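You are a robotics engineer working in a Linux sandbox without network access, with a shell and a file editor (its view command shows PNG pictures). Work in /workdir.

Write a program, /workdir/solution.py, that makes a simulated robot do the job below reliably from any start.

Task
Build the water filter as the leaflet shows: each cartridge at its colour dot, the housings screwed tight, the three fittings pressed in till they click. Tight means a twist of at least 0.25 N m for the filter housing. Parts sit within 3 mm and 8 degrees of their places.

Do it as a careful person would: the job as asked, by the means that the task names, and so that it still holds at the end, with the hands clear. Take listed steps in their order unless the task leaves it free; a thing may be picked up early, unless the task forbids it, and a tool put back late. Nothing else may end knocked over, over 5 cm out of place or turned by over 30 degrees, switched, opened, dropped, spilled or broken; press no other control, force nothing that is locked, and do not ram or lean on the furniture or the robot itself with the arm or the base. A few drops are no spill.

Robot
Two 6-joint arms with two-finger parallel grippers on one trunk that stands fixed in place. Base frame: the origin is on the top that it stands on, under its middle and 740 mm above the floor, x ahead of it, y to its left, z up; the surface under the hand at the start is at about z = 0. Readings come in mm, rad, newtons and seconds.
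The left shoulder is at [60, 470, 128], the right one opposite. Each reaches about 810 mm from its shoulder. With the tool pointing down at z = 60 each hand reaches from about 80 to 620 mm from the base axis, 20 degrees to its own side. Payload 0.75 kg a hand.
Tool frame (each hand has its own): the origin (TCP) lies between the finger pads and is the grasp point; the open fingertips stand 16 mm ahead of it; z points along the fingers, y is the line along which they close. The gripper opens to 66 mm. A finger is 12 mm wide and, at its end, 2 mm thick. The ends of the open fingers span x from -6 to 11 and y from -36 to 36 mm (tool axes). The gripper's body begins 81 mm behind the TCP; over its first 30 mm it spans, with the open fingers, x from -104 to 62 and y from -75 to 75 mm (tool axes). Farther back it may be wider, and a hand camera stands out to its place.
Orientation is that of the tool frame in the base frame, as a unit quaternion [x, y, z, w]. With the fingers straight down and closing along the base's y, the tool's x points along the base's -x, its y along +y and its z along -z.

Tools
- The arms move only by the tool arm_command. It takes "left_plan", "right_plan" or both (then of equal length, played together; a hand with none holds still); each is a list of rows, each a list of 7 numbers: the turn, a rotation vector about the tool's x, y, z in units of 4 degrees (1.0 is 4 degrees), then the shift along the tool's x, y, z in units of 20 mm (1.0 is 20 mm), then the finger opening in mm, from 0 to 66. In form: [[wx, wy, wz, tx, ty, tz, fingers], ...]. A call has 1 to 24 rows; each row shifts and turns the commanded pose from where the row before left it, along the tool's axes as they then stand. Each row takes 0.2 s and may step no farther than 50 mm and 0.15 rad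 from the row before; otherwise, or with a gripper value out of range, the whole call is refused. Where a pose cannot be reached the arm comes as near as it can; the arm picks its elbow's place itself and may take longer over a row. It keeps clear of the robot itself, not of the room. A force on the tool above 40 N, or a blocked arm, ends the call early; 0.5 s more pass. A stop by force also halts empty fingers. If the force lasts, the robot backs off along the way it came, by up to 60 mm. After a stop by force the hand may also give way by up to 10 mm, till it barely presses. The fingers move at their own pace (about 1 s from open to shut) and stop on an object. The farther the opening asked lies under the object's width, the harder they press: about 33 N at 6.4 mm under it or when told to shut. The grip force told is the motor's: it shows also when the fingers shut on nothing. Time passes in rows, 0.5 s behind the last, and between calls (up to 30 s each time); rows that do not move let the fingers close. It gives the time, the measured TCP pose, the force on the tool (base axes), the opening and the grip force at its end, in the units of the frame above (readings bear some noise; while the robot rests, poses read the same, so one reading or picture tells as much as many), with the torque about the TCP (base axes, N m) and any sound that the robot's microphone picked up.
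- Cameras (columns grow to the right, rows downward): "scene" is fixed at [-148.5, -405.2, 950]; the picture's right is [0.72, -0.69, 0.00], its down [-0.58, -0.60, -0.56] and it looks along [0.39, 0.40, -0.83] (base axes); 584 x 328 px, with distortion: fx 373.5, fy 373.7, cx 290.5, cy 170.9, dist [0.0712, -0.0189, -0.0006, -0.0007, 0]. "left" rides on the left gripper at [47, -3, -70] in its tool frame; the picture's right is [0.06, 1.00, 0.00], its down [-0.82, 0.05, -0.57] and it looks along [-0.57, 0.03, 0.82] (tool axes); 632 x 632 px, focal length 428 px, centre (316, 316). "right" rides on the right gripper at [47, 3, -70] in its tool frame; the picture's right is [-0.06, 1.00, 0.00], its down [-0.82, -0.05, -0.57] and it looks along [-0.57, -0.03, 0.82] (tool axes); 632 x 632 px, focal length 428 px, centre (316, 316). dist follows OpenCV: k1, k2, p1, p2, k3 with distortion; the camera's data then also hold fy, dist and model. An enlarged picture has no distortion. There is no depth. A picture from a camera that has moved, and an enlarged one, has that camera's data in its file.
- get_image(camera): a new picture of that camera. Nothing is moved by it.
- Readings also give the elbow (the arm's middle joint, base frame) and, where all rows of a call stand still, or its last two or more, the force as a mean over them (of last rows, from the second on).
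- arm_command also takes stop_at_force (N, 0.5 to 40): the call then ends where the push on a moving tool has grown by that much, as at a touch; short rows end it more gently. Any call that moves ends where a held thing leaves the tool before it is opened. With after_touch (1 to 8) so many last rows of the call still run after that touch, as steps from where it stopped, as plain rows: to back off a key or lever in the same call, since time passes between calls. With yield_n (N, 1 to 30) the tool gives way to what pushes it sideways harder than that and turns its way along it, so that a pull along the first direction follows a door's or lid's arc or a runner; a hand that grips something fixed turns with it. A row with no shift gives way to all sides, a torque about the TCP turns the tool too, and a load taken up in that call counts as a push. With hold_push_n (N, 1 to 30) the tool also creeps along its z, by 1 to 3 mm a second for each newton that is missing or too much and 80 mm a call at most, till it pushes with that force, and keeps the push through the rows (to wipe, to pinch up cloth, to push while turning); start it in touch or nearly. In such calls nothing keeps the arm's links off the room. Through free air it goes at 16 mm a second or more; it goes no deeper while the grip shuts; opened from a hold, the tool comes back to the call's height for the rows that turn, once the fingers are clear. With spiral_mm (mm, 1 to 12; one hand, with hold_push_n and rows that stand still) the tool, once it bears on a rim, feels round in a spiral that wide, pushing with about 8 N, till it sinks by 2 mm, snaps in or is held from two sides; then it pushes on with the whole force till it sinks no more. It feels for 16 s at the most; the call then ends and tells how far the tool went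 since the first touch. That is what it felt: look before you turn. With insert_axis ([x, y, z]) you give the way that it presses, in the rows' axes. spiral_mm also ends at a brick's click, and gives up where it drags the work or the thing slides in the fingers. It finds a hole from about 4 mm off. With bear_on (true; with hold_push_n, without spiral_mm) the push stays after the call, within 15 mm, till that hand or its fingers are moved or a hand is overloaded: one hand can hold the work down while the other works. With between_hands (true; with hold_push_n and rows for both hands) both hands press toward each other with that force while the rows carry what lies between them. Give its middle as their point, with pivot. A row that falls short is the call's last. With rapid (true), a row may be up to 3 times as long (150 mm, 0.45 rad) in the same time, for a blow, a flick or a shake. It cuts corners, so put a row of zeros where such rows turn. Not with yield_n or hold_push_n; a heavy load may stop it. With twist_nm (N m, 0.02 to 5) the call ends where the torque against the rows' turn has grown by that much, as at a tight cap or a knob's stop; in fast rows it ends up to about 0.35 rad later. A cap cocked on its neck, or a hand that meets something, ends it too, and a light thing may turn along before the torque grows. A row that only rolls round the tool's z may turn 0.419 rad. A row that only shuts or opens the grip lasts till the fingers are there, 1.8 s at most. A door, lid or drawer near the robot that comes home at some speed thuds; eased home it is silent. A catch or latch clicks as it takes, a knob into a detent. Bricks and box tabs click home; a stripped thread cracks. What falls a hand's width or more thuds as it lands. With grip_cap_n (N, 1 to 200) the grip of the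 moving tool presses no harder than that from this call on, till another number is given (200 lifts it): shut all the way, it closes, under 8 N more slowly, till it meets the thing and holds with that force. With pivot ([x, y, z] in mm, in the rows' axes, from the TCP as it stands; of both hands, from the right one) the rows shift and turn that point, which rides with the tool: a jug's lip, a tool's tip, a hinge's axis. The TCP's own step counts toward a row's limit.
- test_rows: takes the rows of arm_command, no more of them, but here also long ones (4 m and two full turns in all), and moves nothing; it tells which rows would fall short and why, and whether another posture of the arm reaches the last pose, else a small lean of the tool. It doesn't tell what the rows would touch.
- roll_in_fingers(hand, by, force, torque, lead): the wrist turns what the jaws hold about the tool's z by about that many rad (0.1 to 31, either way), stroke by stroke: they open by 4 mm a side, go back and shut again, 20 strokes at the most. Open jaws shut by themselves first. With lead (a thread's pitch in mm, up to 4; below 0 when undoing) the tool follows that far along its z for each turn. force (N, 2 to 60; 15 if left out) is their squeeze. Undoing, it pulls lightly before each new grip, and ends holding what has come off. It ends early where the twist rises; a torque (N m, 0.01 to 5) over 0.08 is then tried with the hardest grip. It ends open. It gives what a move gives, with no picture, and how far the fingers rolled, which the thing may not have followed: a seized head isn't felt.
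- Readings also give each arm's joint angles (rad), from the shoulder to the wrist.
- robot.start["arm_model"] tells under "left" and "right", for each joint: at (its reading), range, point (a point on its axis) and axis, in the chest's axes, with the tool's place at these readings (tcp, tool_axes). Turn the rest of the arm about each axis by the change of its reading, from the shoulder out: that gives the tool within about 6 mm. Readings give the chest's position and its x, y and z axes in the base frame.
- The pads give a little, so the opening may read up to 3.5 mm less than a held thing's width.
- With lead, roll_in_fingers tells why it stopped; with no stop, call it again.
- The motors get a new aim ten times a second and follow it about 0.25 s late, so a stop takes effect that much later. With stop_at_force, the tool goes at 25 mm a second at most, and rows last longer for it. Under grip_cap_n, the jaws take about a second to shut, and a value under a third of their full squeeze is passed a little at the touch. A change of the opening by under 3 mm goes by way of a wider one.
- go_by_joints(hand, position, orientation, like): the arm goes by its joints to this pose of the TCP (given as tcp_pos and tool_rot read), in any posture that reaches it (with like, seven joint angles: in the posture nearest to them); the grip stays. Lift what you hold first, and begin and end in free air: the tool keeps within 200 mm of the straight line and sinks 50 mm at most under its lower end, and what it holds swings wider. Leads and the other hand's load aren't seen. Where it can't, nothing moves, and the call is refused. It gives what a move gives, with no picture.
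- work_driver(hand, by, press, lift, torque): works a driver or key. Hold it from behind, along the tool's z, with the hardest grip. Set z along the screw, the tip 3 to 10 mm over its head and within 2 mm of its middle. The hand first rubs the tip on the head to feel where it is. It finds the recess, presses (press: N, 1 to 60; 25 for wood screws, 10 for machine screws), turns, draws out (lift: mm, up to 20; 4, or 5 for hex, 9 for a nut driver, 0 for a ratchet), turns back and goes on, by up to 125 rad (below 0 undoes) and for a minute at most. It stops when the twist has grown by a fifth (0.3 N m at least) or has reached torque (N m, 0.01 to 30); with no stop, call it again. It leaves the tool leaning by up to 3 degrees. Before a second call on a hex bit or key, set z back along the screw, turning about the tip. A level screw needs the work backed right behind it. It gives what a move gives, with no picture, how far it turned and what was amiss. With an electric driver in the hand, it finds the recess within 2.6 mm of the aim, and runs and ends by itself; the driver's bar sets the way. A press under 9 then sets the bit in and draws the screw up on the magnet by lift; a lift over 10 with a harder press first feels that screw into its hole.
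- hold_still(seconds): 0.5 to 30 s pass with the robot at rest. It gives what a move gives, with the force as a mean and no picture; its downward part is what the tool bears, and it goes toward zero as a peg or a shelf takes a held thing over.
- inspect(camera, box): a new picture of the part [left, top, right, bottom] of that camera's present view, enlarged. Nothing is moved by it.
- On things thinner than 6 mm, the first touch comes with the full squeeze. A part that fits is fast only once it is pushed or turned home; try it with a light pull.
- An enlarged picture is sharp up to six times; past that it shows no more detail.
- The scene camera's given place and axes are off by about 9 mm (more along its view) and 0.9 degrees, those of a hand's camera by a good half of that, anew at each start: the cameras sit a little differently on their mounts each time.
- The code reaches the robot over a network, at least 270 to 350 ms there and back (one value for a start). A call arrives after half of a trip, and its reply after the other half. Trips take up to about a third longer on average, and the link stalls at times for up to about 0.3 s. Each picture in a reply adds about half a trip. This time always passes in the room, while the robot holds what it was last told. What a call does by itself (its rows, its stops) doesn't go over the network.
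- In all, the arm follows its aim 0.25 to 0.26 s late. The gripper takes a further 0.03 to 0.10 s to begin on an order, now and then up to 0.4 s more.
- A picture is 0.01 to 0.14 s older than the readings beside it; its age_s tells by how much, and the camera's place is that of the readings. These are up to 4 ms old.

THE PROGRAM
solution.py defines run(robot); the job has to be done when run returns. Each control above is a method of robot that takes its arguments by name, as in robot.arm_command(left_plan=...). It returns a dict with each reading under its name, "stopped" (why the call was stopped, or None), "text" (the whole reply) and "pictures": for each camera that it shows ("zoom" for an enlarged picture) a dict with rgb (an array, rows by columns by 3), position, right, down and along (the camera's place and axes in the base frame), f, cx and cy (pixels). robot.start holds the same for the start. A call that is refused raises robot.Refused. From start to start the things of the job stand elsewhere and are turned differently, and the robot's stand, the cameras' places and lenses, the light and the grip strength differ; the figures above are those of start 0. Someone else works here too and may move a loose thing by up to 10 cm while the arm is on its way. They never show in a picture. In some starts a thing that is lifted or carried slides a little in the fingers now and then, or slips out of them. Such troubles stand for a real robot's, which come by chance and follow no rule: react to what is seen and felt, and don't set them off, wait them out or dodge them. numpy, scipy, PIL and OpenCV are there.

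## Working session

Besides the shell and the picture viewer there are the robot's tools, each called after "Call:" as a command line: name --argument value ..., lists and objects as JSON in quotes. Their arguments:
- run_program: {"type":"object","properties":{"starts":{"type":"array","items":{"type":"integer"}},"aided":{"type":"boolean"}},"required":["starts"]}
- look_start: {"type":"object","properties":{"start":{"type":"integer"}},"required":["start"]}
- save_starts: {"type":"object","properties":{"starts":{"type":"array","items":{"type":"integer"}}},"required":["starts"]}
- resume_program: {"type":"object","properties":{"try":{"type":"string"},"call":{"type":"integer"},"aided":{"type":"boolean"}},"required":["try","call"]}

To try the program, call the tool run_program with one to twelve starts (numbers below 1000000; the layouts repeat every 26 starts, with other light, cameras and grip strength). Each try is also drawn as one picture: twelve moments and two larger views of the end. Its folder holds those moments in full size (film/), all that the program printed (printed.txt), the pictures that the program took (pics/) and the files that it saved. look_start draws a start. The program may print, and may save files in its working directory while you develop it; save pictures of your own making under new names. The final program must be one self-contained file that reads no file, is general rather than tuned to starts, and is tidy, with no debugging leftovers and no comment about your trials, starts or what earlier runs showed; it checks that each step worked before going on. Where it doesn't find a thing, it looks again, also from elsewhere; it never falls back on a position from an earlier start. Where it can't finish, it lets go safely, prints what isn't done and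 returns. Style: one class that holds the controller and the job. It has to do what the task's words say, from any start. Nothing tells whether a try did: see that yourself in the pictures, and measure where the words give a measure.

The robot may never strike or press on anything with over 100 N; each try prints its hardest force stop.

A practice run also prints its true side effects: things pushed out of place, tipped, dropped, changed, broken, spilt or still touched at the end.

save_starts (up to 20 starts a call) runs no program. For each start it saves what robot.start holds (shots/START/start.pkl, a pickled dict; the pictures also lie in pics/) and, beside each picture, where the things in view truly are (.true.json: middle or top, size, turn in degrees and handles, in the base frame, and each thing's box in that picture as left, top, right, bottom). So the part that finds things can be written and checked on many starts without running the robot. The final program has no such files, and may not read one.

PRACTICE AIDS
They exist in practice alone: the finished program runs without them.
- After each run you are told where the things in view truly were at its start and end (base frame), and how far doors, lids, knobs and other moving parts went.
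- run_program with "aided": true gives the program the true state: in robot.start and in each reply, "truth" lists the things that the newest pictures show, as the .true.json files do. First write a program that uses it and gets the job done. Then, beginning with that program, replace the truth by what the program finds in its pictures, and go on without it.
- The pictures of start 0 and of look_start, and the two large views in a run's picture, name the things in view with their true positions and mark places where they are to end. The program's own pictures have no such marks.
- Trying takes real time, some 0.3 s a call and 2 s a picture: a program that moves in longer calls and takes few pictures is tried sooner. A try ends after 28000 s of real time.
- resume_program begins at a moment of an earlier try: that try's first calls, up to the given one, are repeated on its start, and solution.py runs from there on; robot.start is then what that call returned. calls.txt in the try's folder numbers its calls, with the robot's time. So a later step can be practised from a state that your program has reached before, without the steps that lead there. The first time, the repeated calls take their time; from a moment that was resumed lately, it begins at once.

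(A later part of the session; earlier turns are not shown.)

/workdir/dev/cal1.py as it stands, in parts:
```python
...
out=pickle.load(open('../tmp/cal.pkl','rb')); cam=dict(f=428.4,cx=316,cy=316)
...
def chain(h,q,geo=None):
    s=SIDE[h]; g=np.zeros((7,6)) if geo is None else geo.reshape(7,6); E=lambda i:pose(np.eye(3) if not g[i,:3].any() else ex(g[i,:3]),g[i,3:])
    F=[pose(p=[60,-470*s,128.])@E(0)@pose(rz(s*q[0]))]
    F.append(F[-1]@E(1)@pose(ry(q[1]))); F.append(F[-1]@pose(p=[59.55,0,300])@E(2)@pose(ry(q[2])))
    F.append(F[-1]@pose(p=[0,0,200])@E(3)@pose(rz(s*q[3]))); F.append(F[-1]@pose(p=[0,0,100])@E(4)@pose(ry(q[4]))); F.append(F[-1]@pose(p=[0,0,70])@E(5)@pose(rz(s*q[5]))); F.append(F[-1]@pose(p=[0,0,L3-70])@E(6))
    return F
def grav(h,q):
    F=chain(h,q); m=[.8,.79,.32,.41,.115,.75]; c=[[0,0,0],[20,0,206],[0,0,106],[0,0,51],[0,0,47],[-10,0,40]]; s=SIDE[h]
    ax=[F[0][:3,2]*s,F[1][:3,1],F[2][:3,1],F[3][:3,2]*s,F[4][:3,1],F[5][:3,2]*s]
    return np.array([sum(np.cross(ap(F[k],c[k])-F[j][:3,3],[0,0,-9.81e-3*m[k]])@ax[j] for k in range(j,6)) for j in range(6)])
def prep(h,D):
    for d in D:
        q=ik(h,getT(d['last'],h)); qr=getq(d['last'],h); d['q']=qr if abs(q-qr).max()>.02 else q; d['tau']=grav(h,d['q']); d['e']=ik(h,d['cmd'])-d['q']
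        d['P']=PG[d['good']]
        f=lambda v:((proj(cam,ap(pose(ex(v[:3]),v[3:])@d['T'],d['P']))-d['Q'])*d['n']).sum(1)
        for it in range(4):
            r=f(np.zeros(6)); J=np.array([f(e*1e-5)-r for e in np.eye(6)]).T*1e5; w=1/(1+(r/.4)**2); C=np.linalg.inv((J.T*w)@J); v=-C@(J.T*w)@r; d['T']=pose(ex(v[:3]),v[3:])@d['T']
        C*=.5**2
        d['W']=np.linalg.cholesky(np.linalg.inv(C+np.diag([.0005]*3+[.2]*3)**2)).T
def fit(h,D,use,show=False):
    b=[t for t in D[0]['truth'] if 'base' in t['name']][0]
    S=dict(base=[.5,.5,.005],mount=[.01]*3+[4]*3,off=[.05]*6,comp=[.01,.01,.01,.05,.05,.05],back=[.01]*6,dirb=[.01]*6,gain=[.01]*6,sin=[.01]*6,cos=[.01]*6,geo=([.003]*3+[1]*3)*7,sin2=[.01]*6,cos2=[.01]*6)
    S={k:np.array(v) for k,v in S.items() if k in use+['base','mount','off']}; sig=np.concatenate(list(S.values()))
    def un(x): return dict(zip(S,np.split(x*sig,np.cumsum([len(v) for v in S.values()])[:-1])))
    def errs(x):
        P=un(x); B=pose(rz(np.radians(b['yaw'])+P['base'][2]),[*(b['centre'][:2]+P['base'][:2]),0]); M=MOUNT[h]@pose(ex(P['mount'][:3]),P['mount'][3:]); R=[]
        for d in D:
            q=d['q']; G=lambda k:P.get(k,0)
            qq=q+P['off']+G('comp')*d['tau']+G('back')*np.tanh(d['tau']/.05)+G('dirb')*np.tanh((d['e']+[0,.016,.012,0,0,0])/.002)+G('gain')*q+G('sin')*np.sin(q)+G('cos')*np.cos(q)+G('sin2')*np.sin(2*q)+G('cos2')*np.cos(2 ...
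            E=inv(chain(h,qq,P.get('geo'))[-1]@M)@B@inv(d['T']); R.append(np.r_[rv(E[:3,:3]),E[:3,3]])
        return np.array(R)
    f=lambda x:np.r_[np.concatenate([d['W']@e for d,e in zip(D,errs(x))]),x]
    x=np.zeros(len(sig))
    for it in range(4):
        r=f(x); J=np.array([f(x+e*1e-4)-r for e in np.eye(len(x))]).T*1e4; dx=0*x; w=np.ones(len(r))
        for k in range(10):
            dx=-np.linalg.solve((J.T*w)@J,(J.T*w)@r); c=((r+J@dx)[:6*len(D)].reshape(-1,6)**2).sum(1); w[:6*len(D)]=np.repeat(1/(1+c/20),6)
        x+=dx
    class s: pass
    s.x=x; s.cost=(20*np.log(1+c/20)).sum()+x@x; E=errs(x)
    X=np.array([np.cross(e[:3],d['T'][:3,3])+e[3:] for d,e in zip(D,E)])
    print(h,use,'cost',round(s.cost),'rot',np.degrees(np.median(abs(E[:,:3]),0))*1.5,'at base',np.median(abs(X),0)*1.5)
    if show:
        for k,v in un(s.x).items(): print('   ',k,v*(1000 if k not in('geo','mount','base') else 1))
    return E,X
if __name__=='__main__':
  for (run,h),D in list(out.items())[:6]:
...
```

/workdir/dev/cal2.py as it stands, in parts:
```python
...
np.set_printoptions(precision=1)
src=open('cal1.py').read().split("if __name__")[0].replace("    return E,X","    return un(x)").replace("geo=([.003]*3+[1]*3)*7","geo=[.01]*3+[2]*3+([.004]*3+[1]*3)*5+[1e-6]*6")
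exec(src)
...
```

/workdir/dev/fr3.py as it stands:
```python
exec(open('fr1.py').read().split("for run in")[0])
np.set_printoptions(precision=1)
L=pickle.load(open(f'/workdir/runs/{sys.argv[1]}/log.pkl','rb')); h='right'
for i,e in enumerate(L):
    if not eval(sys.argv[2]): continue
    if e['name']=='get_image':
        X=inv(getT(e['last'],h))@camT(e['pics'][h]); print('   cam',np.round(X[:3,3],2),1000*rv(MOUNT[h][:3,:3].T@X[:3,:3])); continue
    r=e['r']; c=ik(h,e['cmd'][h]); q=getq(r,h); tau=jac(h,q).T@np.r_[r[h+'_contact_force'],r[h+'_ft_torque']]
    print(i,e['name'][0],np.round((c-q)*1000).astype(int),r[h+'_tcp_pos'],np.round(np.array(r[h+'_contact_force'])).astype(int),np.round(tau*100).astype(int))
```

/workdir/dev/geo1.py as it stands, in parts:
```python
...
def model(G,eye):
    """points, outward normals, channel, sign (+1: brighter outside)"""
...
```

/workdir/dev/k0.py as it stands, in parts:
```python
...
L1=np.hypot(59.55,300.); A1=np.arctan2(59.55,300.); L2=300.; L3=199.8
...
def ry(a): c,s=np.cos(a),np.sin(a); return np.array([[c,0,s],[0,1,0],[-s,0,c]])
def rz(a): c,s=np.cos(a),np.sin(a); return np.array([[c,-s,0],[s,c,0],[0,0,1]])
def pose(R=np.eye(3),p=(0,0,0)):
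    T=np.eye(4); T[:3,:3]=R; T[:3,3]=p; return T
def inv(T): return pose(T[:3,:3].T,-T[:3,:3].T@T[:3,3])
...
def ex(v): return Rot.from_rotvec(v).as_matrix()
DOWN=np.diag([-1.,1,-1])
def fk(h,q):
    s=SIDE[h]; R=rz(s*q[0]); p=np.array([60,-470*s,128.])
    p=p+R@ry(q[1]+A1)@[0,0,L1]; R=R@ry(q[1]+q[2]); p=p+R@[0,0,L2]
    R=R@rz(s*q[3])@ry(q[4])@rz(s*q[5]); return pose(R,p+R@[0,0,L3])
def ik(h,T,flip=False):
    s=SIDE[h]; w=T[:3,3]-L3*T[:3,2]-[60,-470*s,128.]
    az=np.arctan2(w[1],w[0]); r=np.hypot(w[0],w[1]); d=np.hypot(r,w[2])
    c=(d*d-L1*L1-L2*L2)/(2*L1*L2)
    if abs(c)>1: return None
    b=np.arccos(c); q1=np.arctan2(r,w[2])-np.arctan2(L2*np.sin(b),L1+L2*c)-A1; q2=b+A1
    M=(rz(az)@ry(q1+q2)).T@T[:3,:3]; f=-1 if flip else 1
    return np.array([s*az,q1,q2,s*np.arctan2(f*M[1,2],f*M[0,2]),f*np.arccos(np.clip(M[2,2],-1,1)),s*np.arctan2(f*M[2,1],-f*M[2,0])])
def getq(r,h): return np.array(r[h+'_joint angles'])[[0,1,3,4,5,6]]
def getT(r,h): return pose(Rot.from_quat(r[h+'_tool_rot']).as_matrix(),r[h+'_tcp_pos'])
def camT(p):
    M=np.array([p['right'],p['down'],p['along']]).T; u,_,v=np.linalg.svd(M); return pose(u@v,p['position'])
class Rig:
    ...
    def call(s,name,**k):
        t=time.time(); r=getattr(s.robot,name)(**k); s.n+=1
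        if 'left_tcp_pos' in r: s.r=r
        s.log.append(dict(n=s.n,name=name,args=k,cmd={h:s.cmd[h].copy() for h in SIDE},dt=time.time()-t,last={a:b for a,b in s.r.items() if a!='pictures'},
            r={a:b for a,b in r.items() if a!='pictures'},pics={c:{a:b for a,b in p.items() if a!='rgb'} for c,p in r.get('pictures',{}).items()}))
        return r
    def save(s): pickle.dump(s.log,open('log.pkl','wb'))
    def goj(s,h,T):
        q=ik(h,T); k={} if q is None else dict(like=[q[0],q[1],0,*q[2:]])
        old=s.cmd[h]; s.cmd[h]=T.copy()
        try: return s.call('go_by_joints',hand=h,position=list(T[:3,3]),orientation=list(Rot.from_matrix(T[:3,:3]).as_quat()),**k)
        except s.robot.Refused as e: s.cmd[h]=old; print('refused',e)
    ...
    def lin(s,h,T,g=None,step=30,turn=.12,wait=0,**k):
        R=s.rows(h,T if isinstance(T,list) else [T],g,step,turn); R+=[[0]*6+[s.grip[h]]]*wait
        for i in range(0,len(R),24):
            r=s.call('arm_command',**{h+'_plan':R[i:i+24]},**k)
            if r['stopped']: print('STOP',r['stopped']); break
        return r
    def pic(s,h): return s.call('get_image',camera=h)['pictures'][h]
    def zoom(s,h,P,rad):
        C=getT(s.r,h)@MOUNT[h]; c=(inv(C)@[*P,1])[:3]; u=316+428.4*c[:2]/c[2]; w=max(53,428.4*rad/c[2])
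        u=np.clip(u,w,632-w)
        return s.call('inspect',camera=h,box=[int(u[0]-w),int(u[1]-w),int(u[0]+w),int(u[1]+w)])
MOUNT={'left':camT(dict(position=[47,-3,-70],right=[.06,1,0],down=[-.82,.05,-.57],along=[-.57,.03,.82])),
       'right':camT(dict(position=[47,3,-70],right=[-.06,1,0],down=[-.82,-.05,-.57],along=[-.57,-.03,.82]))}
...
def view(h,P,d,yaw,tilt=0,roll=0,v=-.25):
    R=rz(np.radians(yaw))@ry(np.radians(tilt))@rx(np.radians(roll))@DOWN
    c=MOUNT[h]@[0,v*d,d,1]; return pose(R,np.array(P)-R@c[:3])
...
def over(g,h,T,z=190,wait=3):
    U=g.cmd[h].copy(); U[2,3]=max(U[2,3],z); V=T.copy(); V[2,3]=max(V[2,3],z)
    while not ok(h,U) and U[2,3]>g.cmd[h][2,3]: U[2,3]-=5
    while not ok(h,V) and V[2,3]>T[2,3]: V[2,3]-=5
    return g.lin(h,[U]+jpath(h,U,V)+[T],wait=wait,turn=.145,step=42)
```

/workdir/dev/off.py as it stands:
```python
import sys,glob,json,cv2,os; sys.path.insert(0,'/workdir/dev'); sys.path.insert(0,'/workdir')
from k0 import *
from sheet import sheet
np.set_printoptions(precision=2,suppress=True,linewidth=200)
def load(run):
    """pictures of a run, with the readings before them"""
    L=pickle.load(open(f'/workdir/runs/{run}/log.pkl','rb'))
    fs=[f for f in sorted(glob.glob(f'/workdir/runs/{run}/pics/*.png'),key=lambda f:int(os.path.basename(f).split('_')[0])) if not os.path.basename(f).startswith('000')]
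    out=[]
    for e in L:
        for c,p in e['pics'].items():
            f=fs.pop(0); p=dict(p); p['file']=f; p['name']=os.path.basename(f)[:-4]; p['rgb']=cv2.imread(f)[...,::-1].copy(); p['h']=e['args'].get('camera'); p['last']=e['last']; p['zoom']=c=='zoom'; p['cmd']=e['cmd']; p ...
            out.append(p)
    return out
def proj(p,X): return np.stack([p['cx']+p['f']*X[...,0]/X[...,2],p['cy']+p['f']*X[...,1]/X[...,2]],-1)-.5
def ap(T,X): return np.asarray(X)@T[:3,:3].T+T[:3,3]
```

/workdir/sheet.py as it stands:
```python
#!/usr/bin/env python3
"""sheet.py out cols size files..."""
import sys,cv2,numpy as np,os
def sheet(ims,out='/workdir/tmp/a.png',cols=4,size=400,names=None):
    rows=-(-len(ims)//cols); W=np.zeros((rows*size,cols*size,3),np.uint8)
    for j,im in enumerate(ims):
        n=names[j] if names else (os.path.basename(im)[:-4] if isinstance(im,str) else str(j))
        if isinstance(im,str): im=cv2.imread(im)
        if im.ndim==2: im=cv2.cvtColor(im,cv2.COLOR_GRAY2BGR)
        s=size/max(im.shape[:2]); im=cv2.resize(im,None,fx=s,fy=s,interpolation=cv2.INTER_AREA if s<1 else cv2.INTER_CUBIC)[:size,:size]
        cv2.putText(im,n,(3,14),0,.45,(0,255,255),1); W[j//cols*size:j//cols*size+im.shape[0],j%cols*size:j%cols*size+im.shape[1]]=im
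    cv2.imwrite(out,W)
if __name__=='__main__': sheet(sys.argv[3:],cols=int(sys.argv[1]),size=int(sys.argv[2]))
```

```bash
cd /workdir/dev; python3 fr3.py 008_start14 "56<=i<=100 or (i>168 and i%2==0) or e['name']=='get_image'"
```

```text
   cam [ 46.4   3.  -70.2] [-5.9 -2.2 -0.5]
   cam [ 46.2   2.7 -70.2] [-5.5 -1.1 -1.6]
   cam [ 46.7   2.6 -70.1] [-7.2 -0.3 -0.9]
   cam [ 46.8   3.1 -70.4] [-7.3 -2.8 -0.1]
56 g [  0  -5 -27   0   5   4] [288.2, 7.1, 149.1] [-2 -5 -2] [ -9  69 145  -2 115  -7]
57 h [  0  -7 -23   0   5   2] [288.4, 7.4, 149.3] [-2 -5 -2] [ -8  82 137   0  96  -2]
   cam [ 46.7   2.1 -70.4] [-5.  -2.2 -2.1]
59 h [  0  -7 -23   0   5   2] [288.5, 7.6, 149.4] [-2 -4 -2] [ 13 112 148   8  89  -4]
60 a [  5 -14 -13   3  -1   5] [287.5, 6.9, 149.8] [-2 -5 -2] [-10  84 146  -6 107  -4]
61 a [  5 -19  -8  -2  -4   5] [283.3, 6.9, 150.0] [-1 -2  0] [15 18 59  7 51 -7]
62 a [  3 -22  -5   3   2   3] [279.4, 8.5, 150.1] [1 2 1] [  5 -30 -67   0 -53  -3]
63 a [  6 -27  -7  -1   4   4] [276.1, 8.0, 148.5] [3 5 1] [ -36  -30 -123  -15 -113   -1]
64 a [  4 -30  -4   4   0   2] [271.9, 7.8, 148.5] [3 6 2] [ -19  -92 -174   -7 -130   -6]
65 a [  6 -34  -6   4   2   2] [268.4, 7.5, 148.1] [4 5 2] [ -52  -86 -166  -22 -127   -4]
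66 a [  7 -33  -6   2   0   5] [264.7, 6.3, 149.5] [2 6 0] [  35  -11 -113   13 -115    1]
67 a [  5 -33  -6   0   1   5] [260.0, 6.2, 150.4] [3 5 1] [ -49  -57 -145  -20 -120   -2]
68 a [  3 -31  -8   5   6   3] [256.0, 6.5, 152.4] [3 6 2] [  -3  -66 -166   -4 -134   -2]
69 h [  3 -29  -8   5   6   1] [255.8, 6.4, 152.6] [3 6 0] [ -20   14 -124   -9 -138   -4]
70 h [  3 -28 -10   5   4   1] [255.2, 5.9, 153.1] [2 4 0] [ -5   7 -86  -1 -97  -3]
71 h [  1 -24 -13   3   4   1] [254.6, 5.5, 154.1] [2 3 1] [-29 -38 -84 -12 -68  -4]
   cam [ 46.8   2.3 -70.3] [-5.4 -2.4 -1.6]
73 h [  1 -24 -13   3   4   1] [254.5, 5.5, 154.3] [2 2 0] [-45  -3 -59 -20 -60  -4]
74 a [ -4 -21 -10  -2  -4  -4] [254.5, 6.1, 156.2] [-2 -5 -2] [  6  85 143   0  96   3]
75 a [ -5 -16  -8  -2  -6  -3] [257.8, 6.9, 157.9] [-3 -5 -1] [ 45  53 133  19 112   2]
76 a [ -1 -14  -7  -5  -5   0] [262.8, 7.4, 157.7] [-1 -3 -1] [ 7 33 73  3 57  2]
77 a [ -3 -13 -11  -1  -9  -1] [265.9, 6.7, 155.9] [-1 -5 -1] [-34  51 120 -10  98   4]
78 a [ -3  -8 -16  -4  -3   1] [270.4, 7.2, 155.7] [-1 -3 -1] [ 4 43 80  6 61  3]
79 a [ -4  -5 -19   1   4  -1] [274.6, 7.9, 155.3] [-2 -2  0] [45  5 58 15 60  1]
80 a [ -2 -14 -10  -4  -8   1] [278.5, 8.0, 152.3] [-2 -5 -2] [ -3  99 157  -1 107   1]
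81 a [ -5 -10 -13   0  -4   0] [281.8, 8.5, 152.2] [-1 -3 -2] [ -6  74 105   3  70   4]
82 a [ -3 -12 -15  -2  -2  -2] [287.0, 8.5, 149.4] [-2 -6 -2] [-49  81 157 -18 120   1]
83 a [ -3  -9 -16  -5  -2  -1] [290.9, 8.7, 149.2] [-1 -2  0] [-8 13 58 -1 59 -4]
84 a [ -5  -4 -21  -1   3  -3] [294.6, 9.1, 148.8] [-1 -2 -1] [ 2 64 84  3 56  4]
85 a [ -6 -13  -9   1  -7  -3] [298.9, 9.5, 146.8] [-3 -6 -2] [-12  67 154   1 126   3]
86 a [ -3 -12 -10  -3  -1  -1] [304.3, 10.1, 146.4] [-2 -3 -1] [ 31  65 104  18  73   4]
87 a [ -6 -19  -5  -2 -10  -2] [306.8, 10.2, 143.2] [-3 -5 -1] [ -5  39 126   5 116   6]
88 a [ -6 -14  -8   1  -8  -2] [310.9, 9.8, 143.1] [-1 -4 -2] [-58  85 128 -19  93   0]
89 a [ -4 -11 -13  -4   3   0] [316.0, 10.6, 142.6] [0 1 1] [ -4 -66 -58   0 -25   6]
90 a [ -3  -9 -16  -3  -2   0] [319.2, 9.2, 140.9] [-3 -5 -2] [  5  77 143   7 114   4]
91 a [ -5  -4 -21  -1   3  -3] [323.8, 9.4, 141.0] [-1 -2  0] [ 23 -22  27   8  45  -1]
92 h [ -5  -4 -19  -1   3  -3] [324.0, 9.5, 140.9] [-2 -2  0] [40  4 53 19 58  1]
93 h [ -3  -6 -19  -1   3  -3] [324.3, 9.4, 140.6] [-1 -3  1] [-56 -32  41 -21  68  -3]
94 h [ -3  -8 -18  -1   3  -3] [325.2, 9.4, 139.7] [-1 -1  1] [ -9 -35   7  -4  30   1]
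   cam [ 47.    2.1 -70.3] [-5.1 -3.5 -0.1]
96 h [ -3  -8 -18  -1   3  -3] [325.3, 9.3, 139.6] [-1 -2  1] [ -7 -51   8  -3  41   2]
97 a [  2 -13 -14   2   5   2] [324.4, 8.6, 139.4] [1 2 0] [-18 -18 -45  -8 -41   0]
98 a [  2 -18 -11   5   5   2] [320.6, 9.1, 139.3] [0 1 0] [  6  16 -12  -2 -24  -4]
99 a [  1 -23  -8   3  -1   0] [315.5, 9.4, 139.2] [2 4 1] [  -1  -49 -108   -2  -88   -4]
100 a [  3 -26 -13   5   6   1] [312.6, 8.9, 136.2] [2 5 0] [  12  -17 -106    2 -109    1]
   cam [ 46.8   2.2 -70.2] [-6.5 -2.4 -2. ]
   cam [ 46.5   2.7 -70.1] [-4.2 -3.1 -0.8]
   cam [ 46.5   2.1 -70.3] [-6.1 -3.2 -0.9]
   cam [ 46.8   2.4 -70.1] [-6.3 -2.9 -1. ]
   cam [ 46.8   2.5 -70.3] [-5.6 -2.4 -2.5]
170 a [  2  15   4  -3 -25   0] [130.0, -111.2, 15.2] [-2 -8 24] [   5 -738 -194   12  208    0]
172 a [  2 -25 -16  -3   0   0] [128.4, -118.1, 27.1] [ 0 -1 -2] [-1 72 63 -5  5 -3]
174 h [   2   76   31   -3 -115    0] [130.1, -110.8, 15.1] [0 0 1] [  5 -48 -37   4  -6   0]
176 h [   2   76   31   -2 -115    0] [130.1, -110.8, 15.1] [ 0 -1  0] [14 13 35  6 20 -1]
178 a [  0 -12  -8   1  -1   2] [128.9, -115.2, 18.9] [ 0 -1 -2] [-15  60  53  -6   6   0]
180 a [  0 -14  -6   1   0   2] [128.9, -114.8, 28.4] [ 0  0 -2] [ 2 68 52 -1  1 -4]
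182 a [  0 -14 -11   0   3   2] [129.0, -114.7, 37.6] [-1 -1 -2] [20 77 83  9 18 -1]
184 a [ -2 -16  -8   0   1   2] [129.1, -114.2, 47.3] [ 0  0 -3] [-18  90  57  -8  -6   0]
186 a [-2  2  7  0  0  1] [130.1, -108.4, 47.5] [0 1 1] [ -4 -58 -76   2 -21   5]
188 a [-2  5 11  1 -5  1] [130.5, -107.4, 39.4] [0 1 1] [  4 -40 -45   2 -10   0]
```

```bash
cd /workdir/dev; python3 fr3.py 008_start14 "160<=i<=173 or 20<=i<=36"; cat > cal3.py <<'E'
src=open('cal1.py').read().split("if __name__")[0].replace("geo=([.003]*3+[1]*3)*7","geo=[.01]*3+[4]*3+([.002]*3+[.6]*3)*5+[1e-6]*6")
for alt in ("ik(h,getT(d['last'],h))","getq(d['last'],h)","ik(h,d['cam']@inv(MOUNT[h]))"):
    exec(src.replace("q=ik(h,getT(d['last'],h));","q="+alt+";").replace("abs(q-qr).max()>.02","abs(q-qr).max()>.05")); print(alt)
    for (run,h),D in list(out.items())[:4]:
        prep(h,D); fit(h,D,['comp','geo'])
E
python3 cal3.py
```

```text
20 a [ -3  -5 -16   0  -4   0] [278.3, -454.8, 192.8] [-2  0  0] [ 9 -4 58 14 37  5]
21 a [  2  -4 -17  -5  -7   6] [280.0, -456.9, 193.1] [-2  0 -1] [10  8 58  8 29 -1]
22 a [ -1  -4 -19  -5   0   2] [283.5, -458.1, 192.4] [-3  1 -2] [ 28  26 125  27  55   2]
23 a [ -6  -4 -19   1  -3  -3] [285.4, -460.2, 192.8] [-2  1 -2] [14 26 98 17 43  2]
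24 a [ -6  -6 -17   1   0  -2] [289.2, -462.4, 192.9] [-1  0 -2] [ 9 37 70 10 20  3]
25 a [ -2  -6 -16  -4  -3   1] [290.8, -464.3, 193.2] [-2  0 -1] [-4 21 79 -3 37  0]
26 a [ -2  -1 -21  -5   1   3] [293.1, -466.3, 193.4] [-3  0 -1] [  5  18 111   8  59   3]
27 a [ -5  -2 -21   3  -1  -2] [295.2, -469.7, 193.7] [-3  0 -1] [ -3  19 104   6  59   3]
28 a [ -5  -5 -19  -2  -6  -2] [297.7, -470.8, 193.7] [-1  0 -2] [-2 34 87  7 25  7]
29 a [ -3   0 -22  -3   0   0] [300.2, -473.4, 194.1] [-1  1 -1] [16 27 74 16 28  3]
30 a [ -5  -4 -20   2  -2  -1] [302.8, -475.9, 194.3] [-2  0 -1] [-3 25 96  2 47  2]
31 a [ -6  -4 -20  -1   0  -3] [305.9, -477.3, 194.1] [-1  0 -1] [ 4 29 66  9 24  3]
32 a [ -1  -4 -22  -6  -1   3] [307.8, -480.0, 194.4] [-1  0 -1] [ 8 26 76 11 29  3]
33 a [ -2  -6 -18  -2  -1   0] [311.0, -482.7, 194.9] [-2  1 -1] [32  9 73 31 36  1]
34 a [ -4  -3 -23  -4   3   0] [313.2, -484.3, 194.9] [-1  1 -1] [24 18 60 31 23  5]
35 a [ -3  -5 -21  -3   3  -2] [315.9, -486.7, 194.9] [-1  1 -1] [22 32 56 22 18  3]
36 a [ -5  -4 -21   0  -2  -3] [317.2, -489.7, 195.9] [-3  1 -1] [  8  26 111  13  63   2]
160 a [  6 -33   1   2  -4   3] [302.8, -1.6, 142.9] [2 3 1] [ -48  -27 -113   22  -74   -1]
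161 h [  6 -33  -1   2  -4   3] [302.6, -1.7, 143.0] [3 2 0] [-73   3 -89   6 -74  -3]
162 h [  6 -31  -3   4  -2   3] [302.7, -2.0, 142.7] [4 2 0] [-100   23  -88    2  -82   -1]
163 h [  4 -28  -6   4  -1   3] [301.4, -2.3, 143.3] [2 2 0] [-27  11 -48   8 -39   0]
   cam [ 46.8   2.5 -70.3] [-5.6 -2.4 -2.5]
165 h [  4 -28  -6   6  -1   3] [301.3, -2.3, 143.4] [2 2 0] [-46   0 -66   8 -49  -2]
166 a [ 2 -3 -1 -3 -2  0] [130.0, -111.6, 18.4] [0 1 2] [ -7 -81 -94  -5 -24  -2]
167 a [ 2 -4  0 -3 -4  0] [129.9, -111.3, 15.7] [0 1 2] [ -7 -65 -67  -3 -13  -2]
168 a [  2   0   3  -3 -13   0] [130.0, -111.1, 15.2] [ 0 -3 13] [ -21 -411 -156   -6   86   -1]
169 a [  2   7   6  -3 -20   0] [130.0, -111.1, 15.2] [-1 -4 17] [  10 -542 -188    6  122   -6]
170 a [  2  15   4  -3 -25   0] [130.0, -111.2, 15.2] [-2 -8 24] [   5 -738 -194   12  208    0]
171 a [  2  24   6  -3 -33   0] [130.0, -111.2, 15.1] [ -2 -12  32] [  -9 -981 -221    8  299    1]
172 a [  2 -25 -16  -3   0   0] [128.4, -118.1, 27.1] [ 0 -1 -2] [-1 72 63 -5  5 -3]
173 a [   2   76   31   -3 -115    0] [130.1, -110.8, 15.1] [-2 -1  2] [ 51 -67   1  26  26   2]
ik(h,getT(d['last'],h))
left ['comp', 'geo'] cost 103 rot [0.08 0.06 0.04] at base [0.24 0.14 0.16]
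right ['comp', 'geo'] cost 127 rot [0.08 0.05 0.04] at base [0.29 0.19 0.19]
left ['comp', 'geo'] cost 175 rot [0.11 0.1  0.05] at base [0.23 0.27 0.22]
right ['comp', 'geo'] cost 115 rot [0.11 0.1  0.04] at base [0.13 0.21 0.35]
getq(d['last'],h)
left ['comp', 'geo'] cost 169 rot [0.08 0.08 0.04] at base [0.27 0.28 0.37]
right ['comp', 'geo'] cost 221 rot [0.08 0.05 0.05] at base [0.46 0.31 0.23]
left ['comp', 'geo'] cost 291 rot [0.08 0.1  0.07] at base [0.3  0.31 0.52]
right ['comp', 'geo'] cost 189 rot [0.09 0.09 0.05] at base [0.24 0.21 0.29]
ik(h,d['cam']@inv(MOUNT[h]))
left ['comp', 'geo'] cost 49 rot [0.07 0.05 0.02] at base [0.09 0.11 0.09]
right ['comp', 'geo'] cost 71 rot [0.05 0.03 0.02] at base [0.16 0.16 0.16]
left ['comp', 'geo'] cost 146 rot [0.06 0.07 0.04] at base [0.15 0.14 0.32]
right ['comp', 'geo'] cost 79 rot [0.08 0.05 0.02] at base [0.19 0.18 0.2 ]
```

```bash
cd /workdir
cat > dev/e5.py <<'E'
def run(robot):
    g=Rig(robot)
    try:
        g.goj('left',pose(DOWN,[330,300,250]))
        R0=pose(rz(np.pi/2)@DOWN,[300,-150,220]); g.goj('right',R0)
        P=[300,-150,310]; over(g,'left',view('left',P,360,-90,-60,0,v=-.1),z=220)
        for a in (0,45,90,135,180,-90):
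            over(g,'right',pose(rz(np.radians(a))@DOWN,R0[:3,3])); g.zoom('left',P,150); g.pic('right')
            if a in(0,90): g.zoom('left',[300,-150,245],70)
        g.lin('right',g.cmd['right'],g=18,wait=2); g.zoom('left',P,150); g.pic('right')
        g.lin('right',g.cmd['right'],g=66,wait=2)
        over(g,'right',pose(rz(np.pi/2)@ry(-np.pi/2)@DOWN,[300,-100,310])); g.zoom('left',P,150); g.pic('right')
        over(g,'right',pose(rz(np.pi/2)@DOWN,[350,-300,250])); g.pic('left')
    finally: g.save()
E
cat dev/k0.py dev/e5.py > solution.py
```

```text
(no output)
```

Call:
run_program --starts '[14]' --aided true

```text
start 14: the program ran to its end; ended at 61 s after 34 calls; force stops 0; side effects: none; picture: runs/009_start14/film.png
truly, at the start (base frame, mm): water filter base middle [273.0, 28.0, 26.0], turned 6.0 degrees; housing seal middle [236.0, 274.0, 31.0], turned -89.0 degrees; orange filter cartridge middle [297.0, 473.0, 50.0], turned -166.0 degrees; housing seal middle [321.0, 275.0, 31.0], turned -89.0 degrees; black filter cartridge middle [374.0, 473.0, 50.0], turned -111.0 degrees; housing seal middle [406.0, 276.0, 31.0], turned -89.0 degrees; green filter cartridge middle [235.0, 387.0, 55.0], turned -89.0 degrees; filter housing middle [266.0, -312.0, 80.0], turned -117.0 degrees; filter housing middle [311.0, -218.0, 80.0], turned 178.0 degrees; filter housing middle [416.0, -289.0, 80.0], turned 165.0 degrees; inlet elbow middle [481.0, -462.0, 8.0], turned -30.0 degrees; filter spout middle [263.0, -552.0, 9.0], turned -90.0 degrees; drain stopper middle [179.0, -230.0, 16.0], turned -91.0 degrees; cartridge board middle [321.0, 328.0, 14.0], turned -89.0 degrees; housing board middle [364.0, -290.0, 10.0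], turned -92.0 degrees; water filter leaflet middle [618.0, 10.0, 133.0], turned -90.0 degrees
truly, at the end (base frame, mm): water filter base middle [273.0, 28.0, 26.0], turned 6.0 degrees; housing seal middle [236.0, 274.0, 31.0], turned -89.0 degrees; orange filter cartridge middle [297.0, 473.0, 50.0], turned -166.0 degrees; housing seal middle [321.0, 275.0, 31.0], turned -89.0 degrees; black filter cartridge middle [374.0, 473.0, 50.0], turned -111.0 degrees; housing seal middle [406.0, 276.0, 31.0], turned -89.0 degrees; green filter cartridge middle [235.0, 387.0, 55.0], turned -89.0 degrees; filter housing middle [266.0, -312.0, 80.0], turned -117.0 degrees; filter housing middle [311.0, -218.0, 80.0], turned 178.0 degrees; filter housing middle [416.0, -289.0, 80.0], turned 165.0 degrees; inlet elbow middle [481.0, -462.0, 8.0], turned -30.0 degrees; filter spout middle [263.0, -552.0, 9.0], turned -90.0 degrees; drain stopper middle [179.0, -230.0, 16.0], turned -91.0 degrees; housing board middle [364.0, -290.0, 10.0], turned -92.0 degrees; cartridge board middle [321.0, 328.0, 14.0], turned -89.0 degrees; water filter leaflet middle [618.0, 10.0, 133.0], turned -90.0 degrees
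```

```bash
cd /workdir/dev; cat > cal4.py <<'E'
src=open('cal1.py').read().split("if __name__")[0].replace("geo=([.003]*3+[1]*3)*7","geo=[.01]*3+[4]*3+([.002]*3+[.6]*3)*5+[1e-6]*6").replace("    return E,X","    return un(x)").replace("base=[.5,.5,.005]","base=[1e-3,1e-3,1e-6]")
exec(src.replace("q=ik(h,getT(d['last'],h));","q=ik(h,d['cam']@inv(MOUNT[h]));").replace("abs(q-qr).max()>.02","abs(q-qr).max()>.05"))
if not os.path.exists('../tmp/calP.pkl'):
    PP={}
    for (run,h),D in list(out.items()): prep(h,D); PP[int(run[9:]),h]=fit(h,D,['comp','geo'])
    pickle.dump(PP,open('../tmp/calP.pkl','wb'))
PP=pickle.load(open('../tmp/calP.pkl','rb'))
def true(st,p):
    h=p['h']; P=PP[st,h]; q=ik(h,camT(p)@inv(MOUNT[h])); T=chain(h,q+P['off']+P['comp']*grav(h,q),P['geo'])[-1]
    return T,T@MOUNT[h]@pose(ex(P['mount'][:3]),P['mount'][3:])
def ortho(p,C,O,u,v,ur,vr,s,grid=10,gain=1):
    """picture resampled on the plane O+a*u+b*v"""
    a,b=np.meshgrid(np.arange(ur[0],ur[1],1/s),np.arange(vr[0],vr[1],1/s)); X=np.array(O)+a[...,None]*np.array(u)+b[...,None]*np.array(v); U=proj(p,ap(inv(C),X)).astype(np.float32)
    im=cv2.remap(np.clip(p['rgb'][...,::-1]*float(gain),0,255).astype(np.uint8),U[...,0],U[...,1],cv2.INTER_CUBIC); o=im.copy()
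    for k in range(-1000,1000,grid):
        c=(0,255,255) if k%(5*grid)==0 else (255,160,0); x=int(round((k-ur[0])*s)); y=int(round((k-vr[0])*s))
        cv2.line(o,(x,0),(x,9999),c); cv2.line(o,(0,y),(9999,y),c)
    im=cv2.addWeighted(im,.75,o,.25,0)
    for k in range(-1000,1000,grid*(5 if grid*s<25 else 2)):
        cv2.putText(im,str(k),(int((k-ur[0])*s)+1,im.shape[0]-4),0,.4,(0,255,255)); cv2.putText(im,str(k),(1,int((k-vr[0])*s)-1),0,.4,(0,255,255))
    return im
E
python3 - <<'E'
exec(open('cal4.py').read())
Ps=load('009_start14'); ims=[]
for i,p in enumerate(Ps):
    if not p['zoom']: continue
    pr=Ps[i+1] if Ps[i+1]['h']=='right' else Ps[i-1]; T=true(14,pr)[0]; C=inv(T)@true(14,p)[1]; e=C[:3,3]; print(p['name'],e)
    small=pr is Ps[i-1]; ur,vr,s=((-55,55),(-85,25),6) if small else((-130,130),(-230,30),2.5)
    if abs(e[2])>200: ims.append(ortho(p,C,[0,0,-85],[1,0,0],[0,1,0],ur,ur,s,gain=1.8))
    elif abs(e[0])>2*abs(e[1]): ims.append(ortho(p,C,[0,0,0],[0,1,0],[0,0,1],ur,vr,s,gain=1.8))
    elif abs(e[1])>2*abs(e[0]): ims.append(ortho(p,C,[0,np.sign(e[1])*(35 if small else 15),0],[1,0,0],[0,0,1],ur,vr,s,gain=1.8))
sheet([ims[i] for i in(0,1,2,3,6,7)],cols=3,size=650)
E
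```

```text
left ['comp', 'geo'] cost 49 rot [0.07 0.05 0.02] at base [0.09 0.11 0.09]
right ['comp', 'geo'] cost 76 rot [0.05 0.04 0.02] at base [0.16 0.16 0.16]
left ['comp', 'geo'] cost 146 rot [0.06 0.07 0.04] at base [0.15 0.14 0.32]
right ['comp', 'geo'] cost 79 rot [0.08 0.05 0.02] at base [0.19 0.18 0.2 ]
left ['comp', 'geo'] cost 42 rot [0.05 0.07 0.03] at base [0.11 0.13 0.09]
right ['comp', 'geo'] cost 72 rot [0.04 0.04 0.02] at base [0.18 0.13 0.15]
006_zoom [  2.09 365.4  -78.94]
008_zoom [  2.19 365.5  -78.93]
011_zoom [-253.36  264.09  -77.02]
015_zoom [-365.95    6.69  -75.55]
017_zoom [-365.95    6.79  -75.54]
019_zoom [-265.26 -252.7   -75.97]
023_zoom [  -8.35 -365.77  -76.43]
028_zoom [366.87  -2.48 -80.62]
032_zoom [366.65  -4.02 -79.72]
038_zoom [ -4.78  37.49 321.02]
```

View /workdir/tmp/a.png

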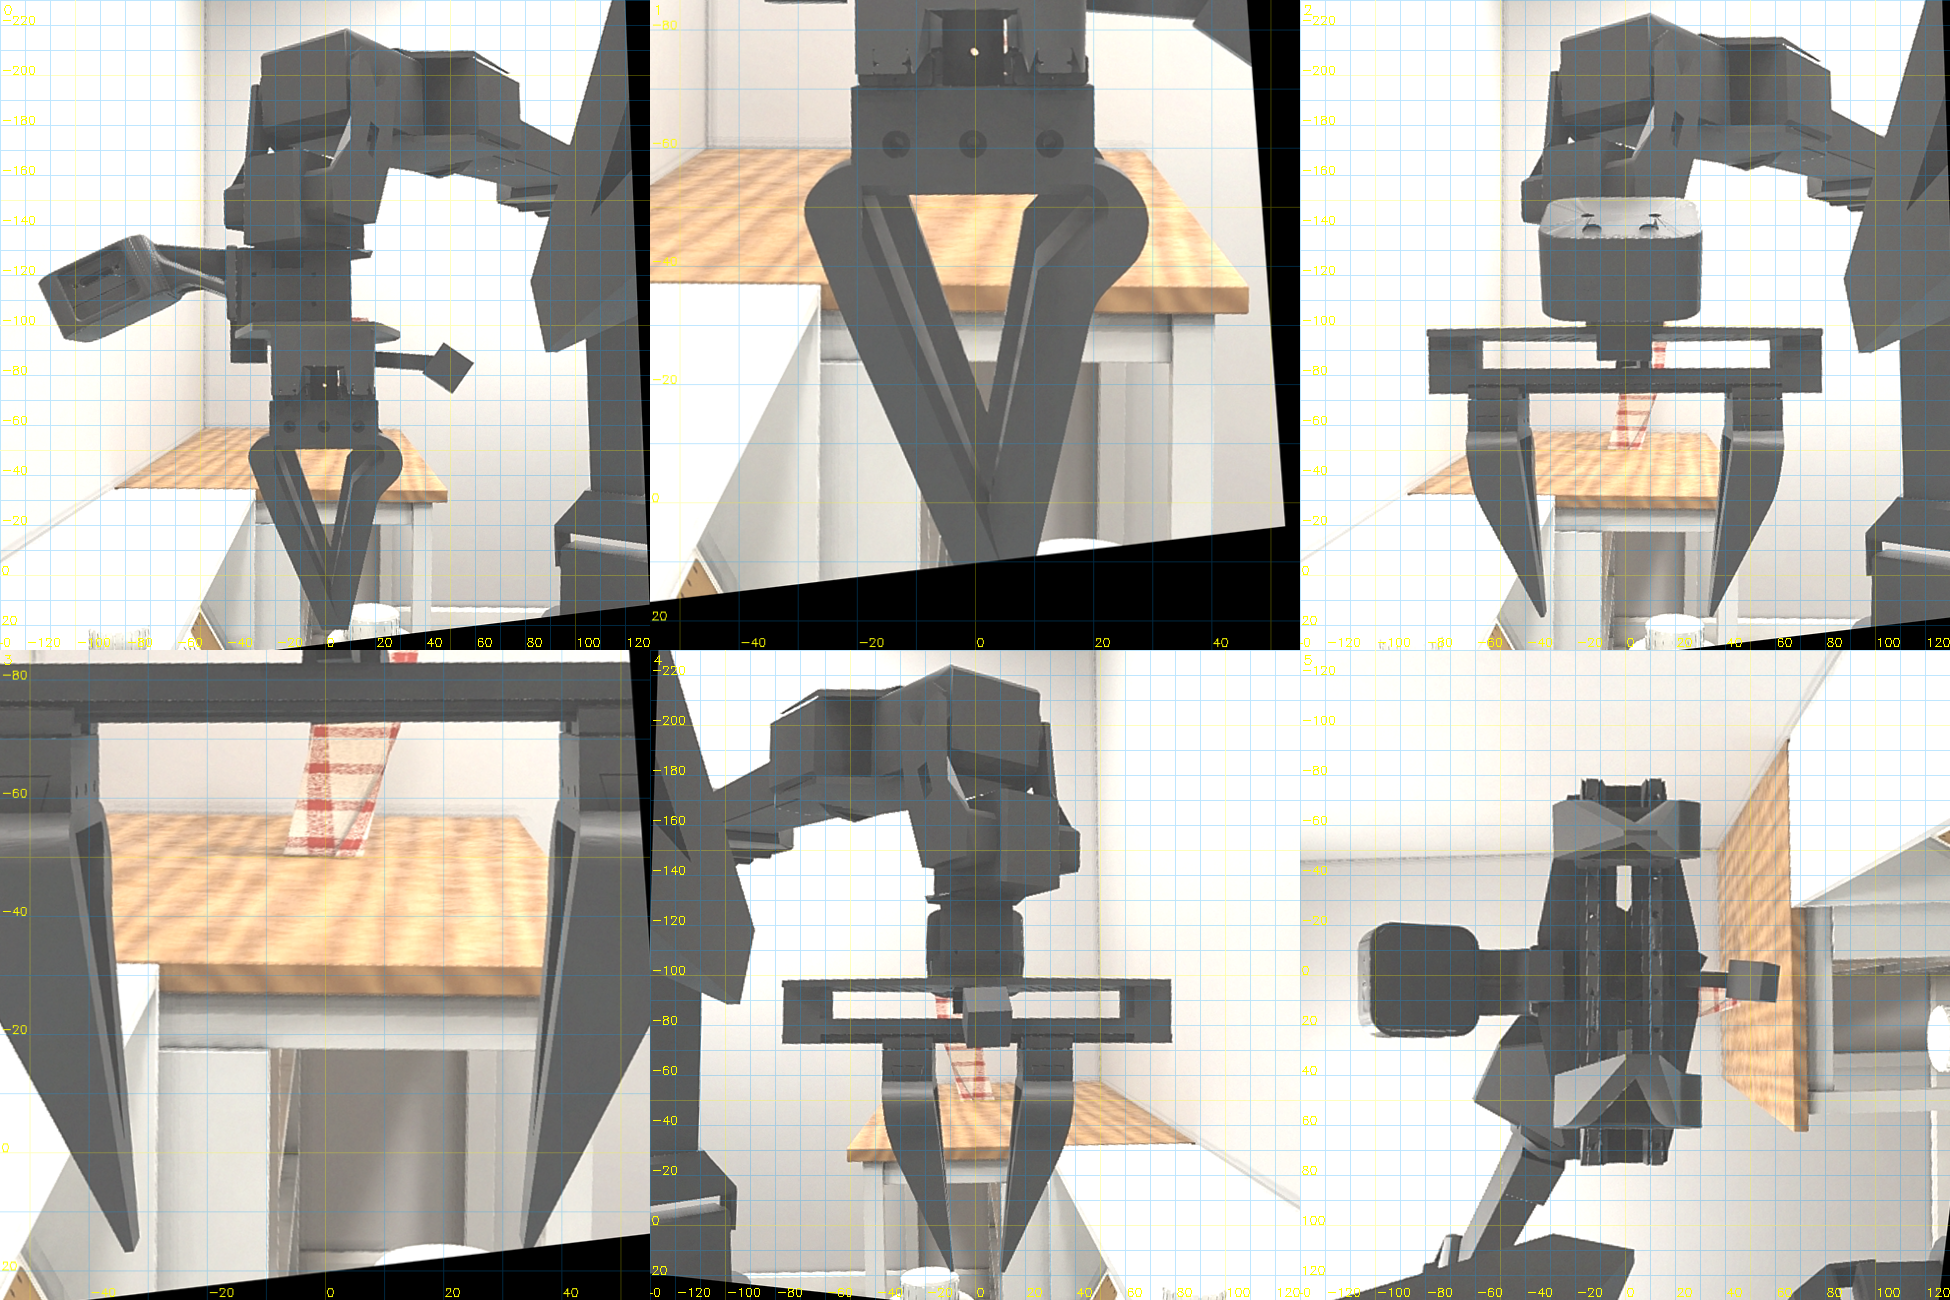

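```bash
cd /workdir
cat > dev/e6.py <<'E'
def run(robot):
    g=Rig(robot); h='right'
    try:
        g.goj('left',pose(DOWN,[330,470,250]))
        T=pose(rz(1)@DOWN,[260,-30,160]); g.goj(h,T); q0=ik(h,T); g.call('hold_still',seconds=20)
        for i in range(8):
            for d in(30,-30):
                g.lin(h,fk(h,q0+d/1000*np.array([1,-1,1,1,1,1])),wait=[0,1,2,4][i//2]); 
                if d>0: g.pic(h); g.call('hold_still',seconds=.5)
        for i in range(6):
            g.lin(h,fk(h,q0+.03*np.array([1,-1,1,1,1,1])))
            c=np.array([0,-.017,-.012,0,0,0]); f=np.array([8,20,16,6,8,10])/1000; n=[6,10,16][i//2]
            g.lin(h,[fk(h,q0+c)]+[fk(h,q0+c+f*(-1)**k*(1.3-1.0*k/n)*[1,-1,1,1,1,1]) for k in range(n)]+[fk(h,q0+c)]); g.pic(h)
    finally: g.save()
E
cat dev/k0.py dev/e6.py > solution.py
```

```text
(no output)
```

Call:
run_program --starts '[19]' --aided true

```text
start 19: the program ran to its end; ended at 100 s after 53 calls; force stops 0; side effects: none; picture: runs/010_start19/film.png
truly, at the start (base frame, mm): water filter base middle [273.0, -7.0, 26.0], turned -111.0 degrees; housing seal middle [243.0, 255.0, 31.0], turned -92.0 degrees; orange filter cartridge middle [357.0, 439.0, 50.0], turned -60.0 degrees; housing seal middle [328.0, 252.0, 31.0], turned -92.0 degrees; housing seal middle [413.0, 250.0, 31.0], turned -92.0 degrees; green filter cartridge middle [246.0, 368.0, 55.0], turned -92.0 degrees; filter housing middle [288.0, -295.0, 80.0], turned -65.0 degrees; filter housing middle [368.0, -250.0, 80.0], turned -90.0 degrees; filter housing middle [445.0, -281.0, 80.0], turned 0.0 degrees; inlet elbow middle [602.0, -267.0, 8.0], turned 28.0 degrees; filter spout middle [568.0, -426.0, 10.0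], turned 49.0 degrees; drain stopper middle [102.0, -328.0, 16.0], turned 16.0 degrees; cartridge board middle [329.0, 305.0, 14.0], turned -92.0 degrees; housing board middle [368.0, -310.0, 10.0], turned -90.0 degrees; water filter leaflet middle [618.0, 10.0, 133.0], turned -90.0 degrees
truly, at the end (base frame, mm): water filter base middle [273.0, -7.0, 26.0], turned -111.0 degrees; housing seal middle [243.0, 255.0, 31.0], turned -92.0 degrees; orange filter cartridge middle [357.0, 439.0, 50.0], turned -60.0 degrees; housing seal middle [328.0, 252.0, 31.0], turned -92.0 degrees; black filter cartridge middle [557.0, 490.0, 50.0], turned 20.0 degrees; housing seal middle [413.0, 250.0, 31.0], turned -92.0 degrees; green filter cartridge middle [246.0, 368.0, 55.0], turned -92.0 degrees; filter housing middle [288.0, -295.0, 80.0], turned -65.0 degrees; filter housing middle [368.0, -250.0, 80.0], turned -90.0 degrees; filter housing middle [445.0, -281.0, 80.0], turned 0.0 degrees; inlet elbow middle [602.0, -267.0, 8.0], turned 28.0 degrees; filter spout middle [568.0, -426.0, 10.0], turned 49.0 degrees; drain stopper middle [102.0, -328.0, 16.0], turned 16.0 degrees; cartridge board middle [329.0, 305.0, 14.0], turned -92.0 degrees; housing board middle [368.0, -310.0, 10.0], turned -90.0 degrees; water filter leaflet middle [618.0, 10.0, 133.0], turned -90.0 degrees
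```

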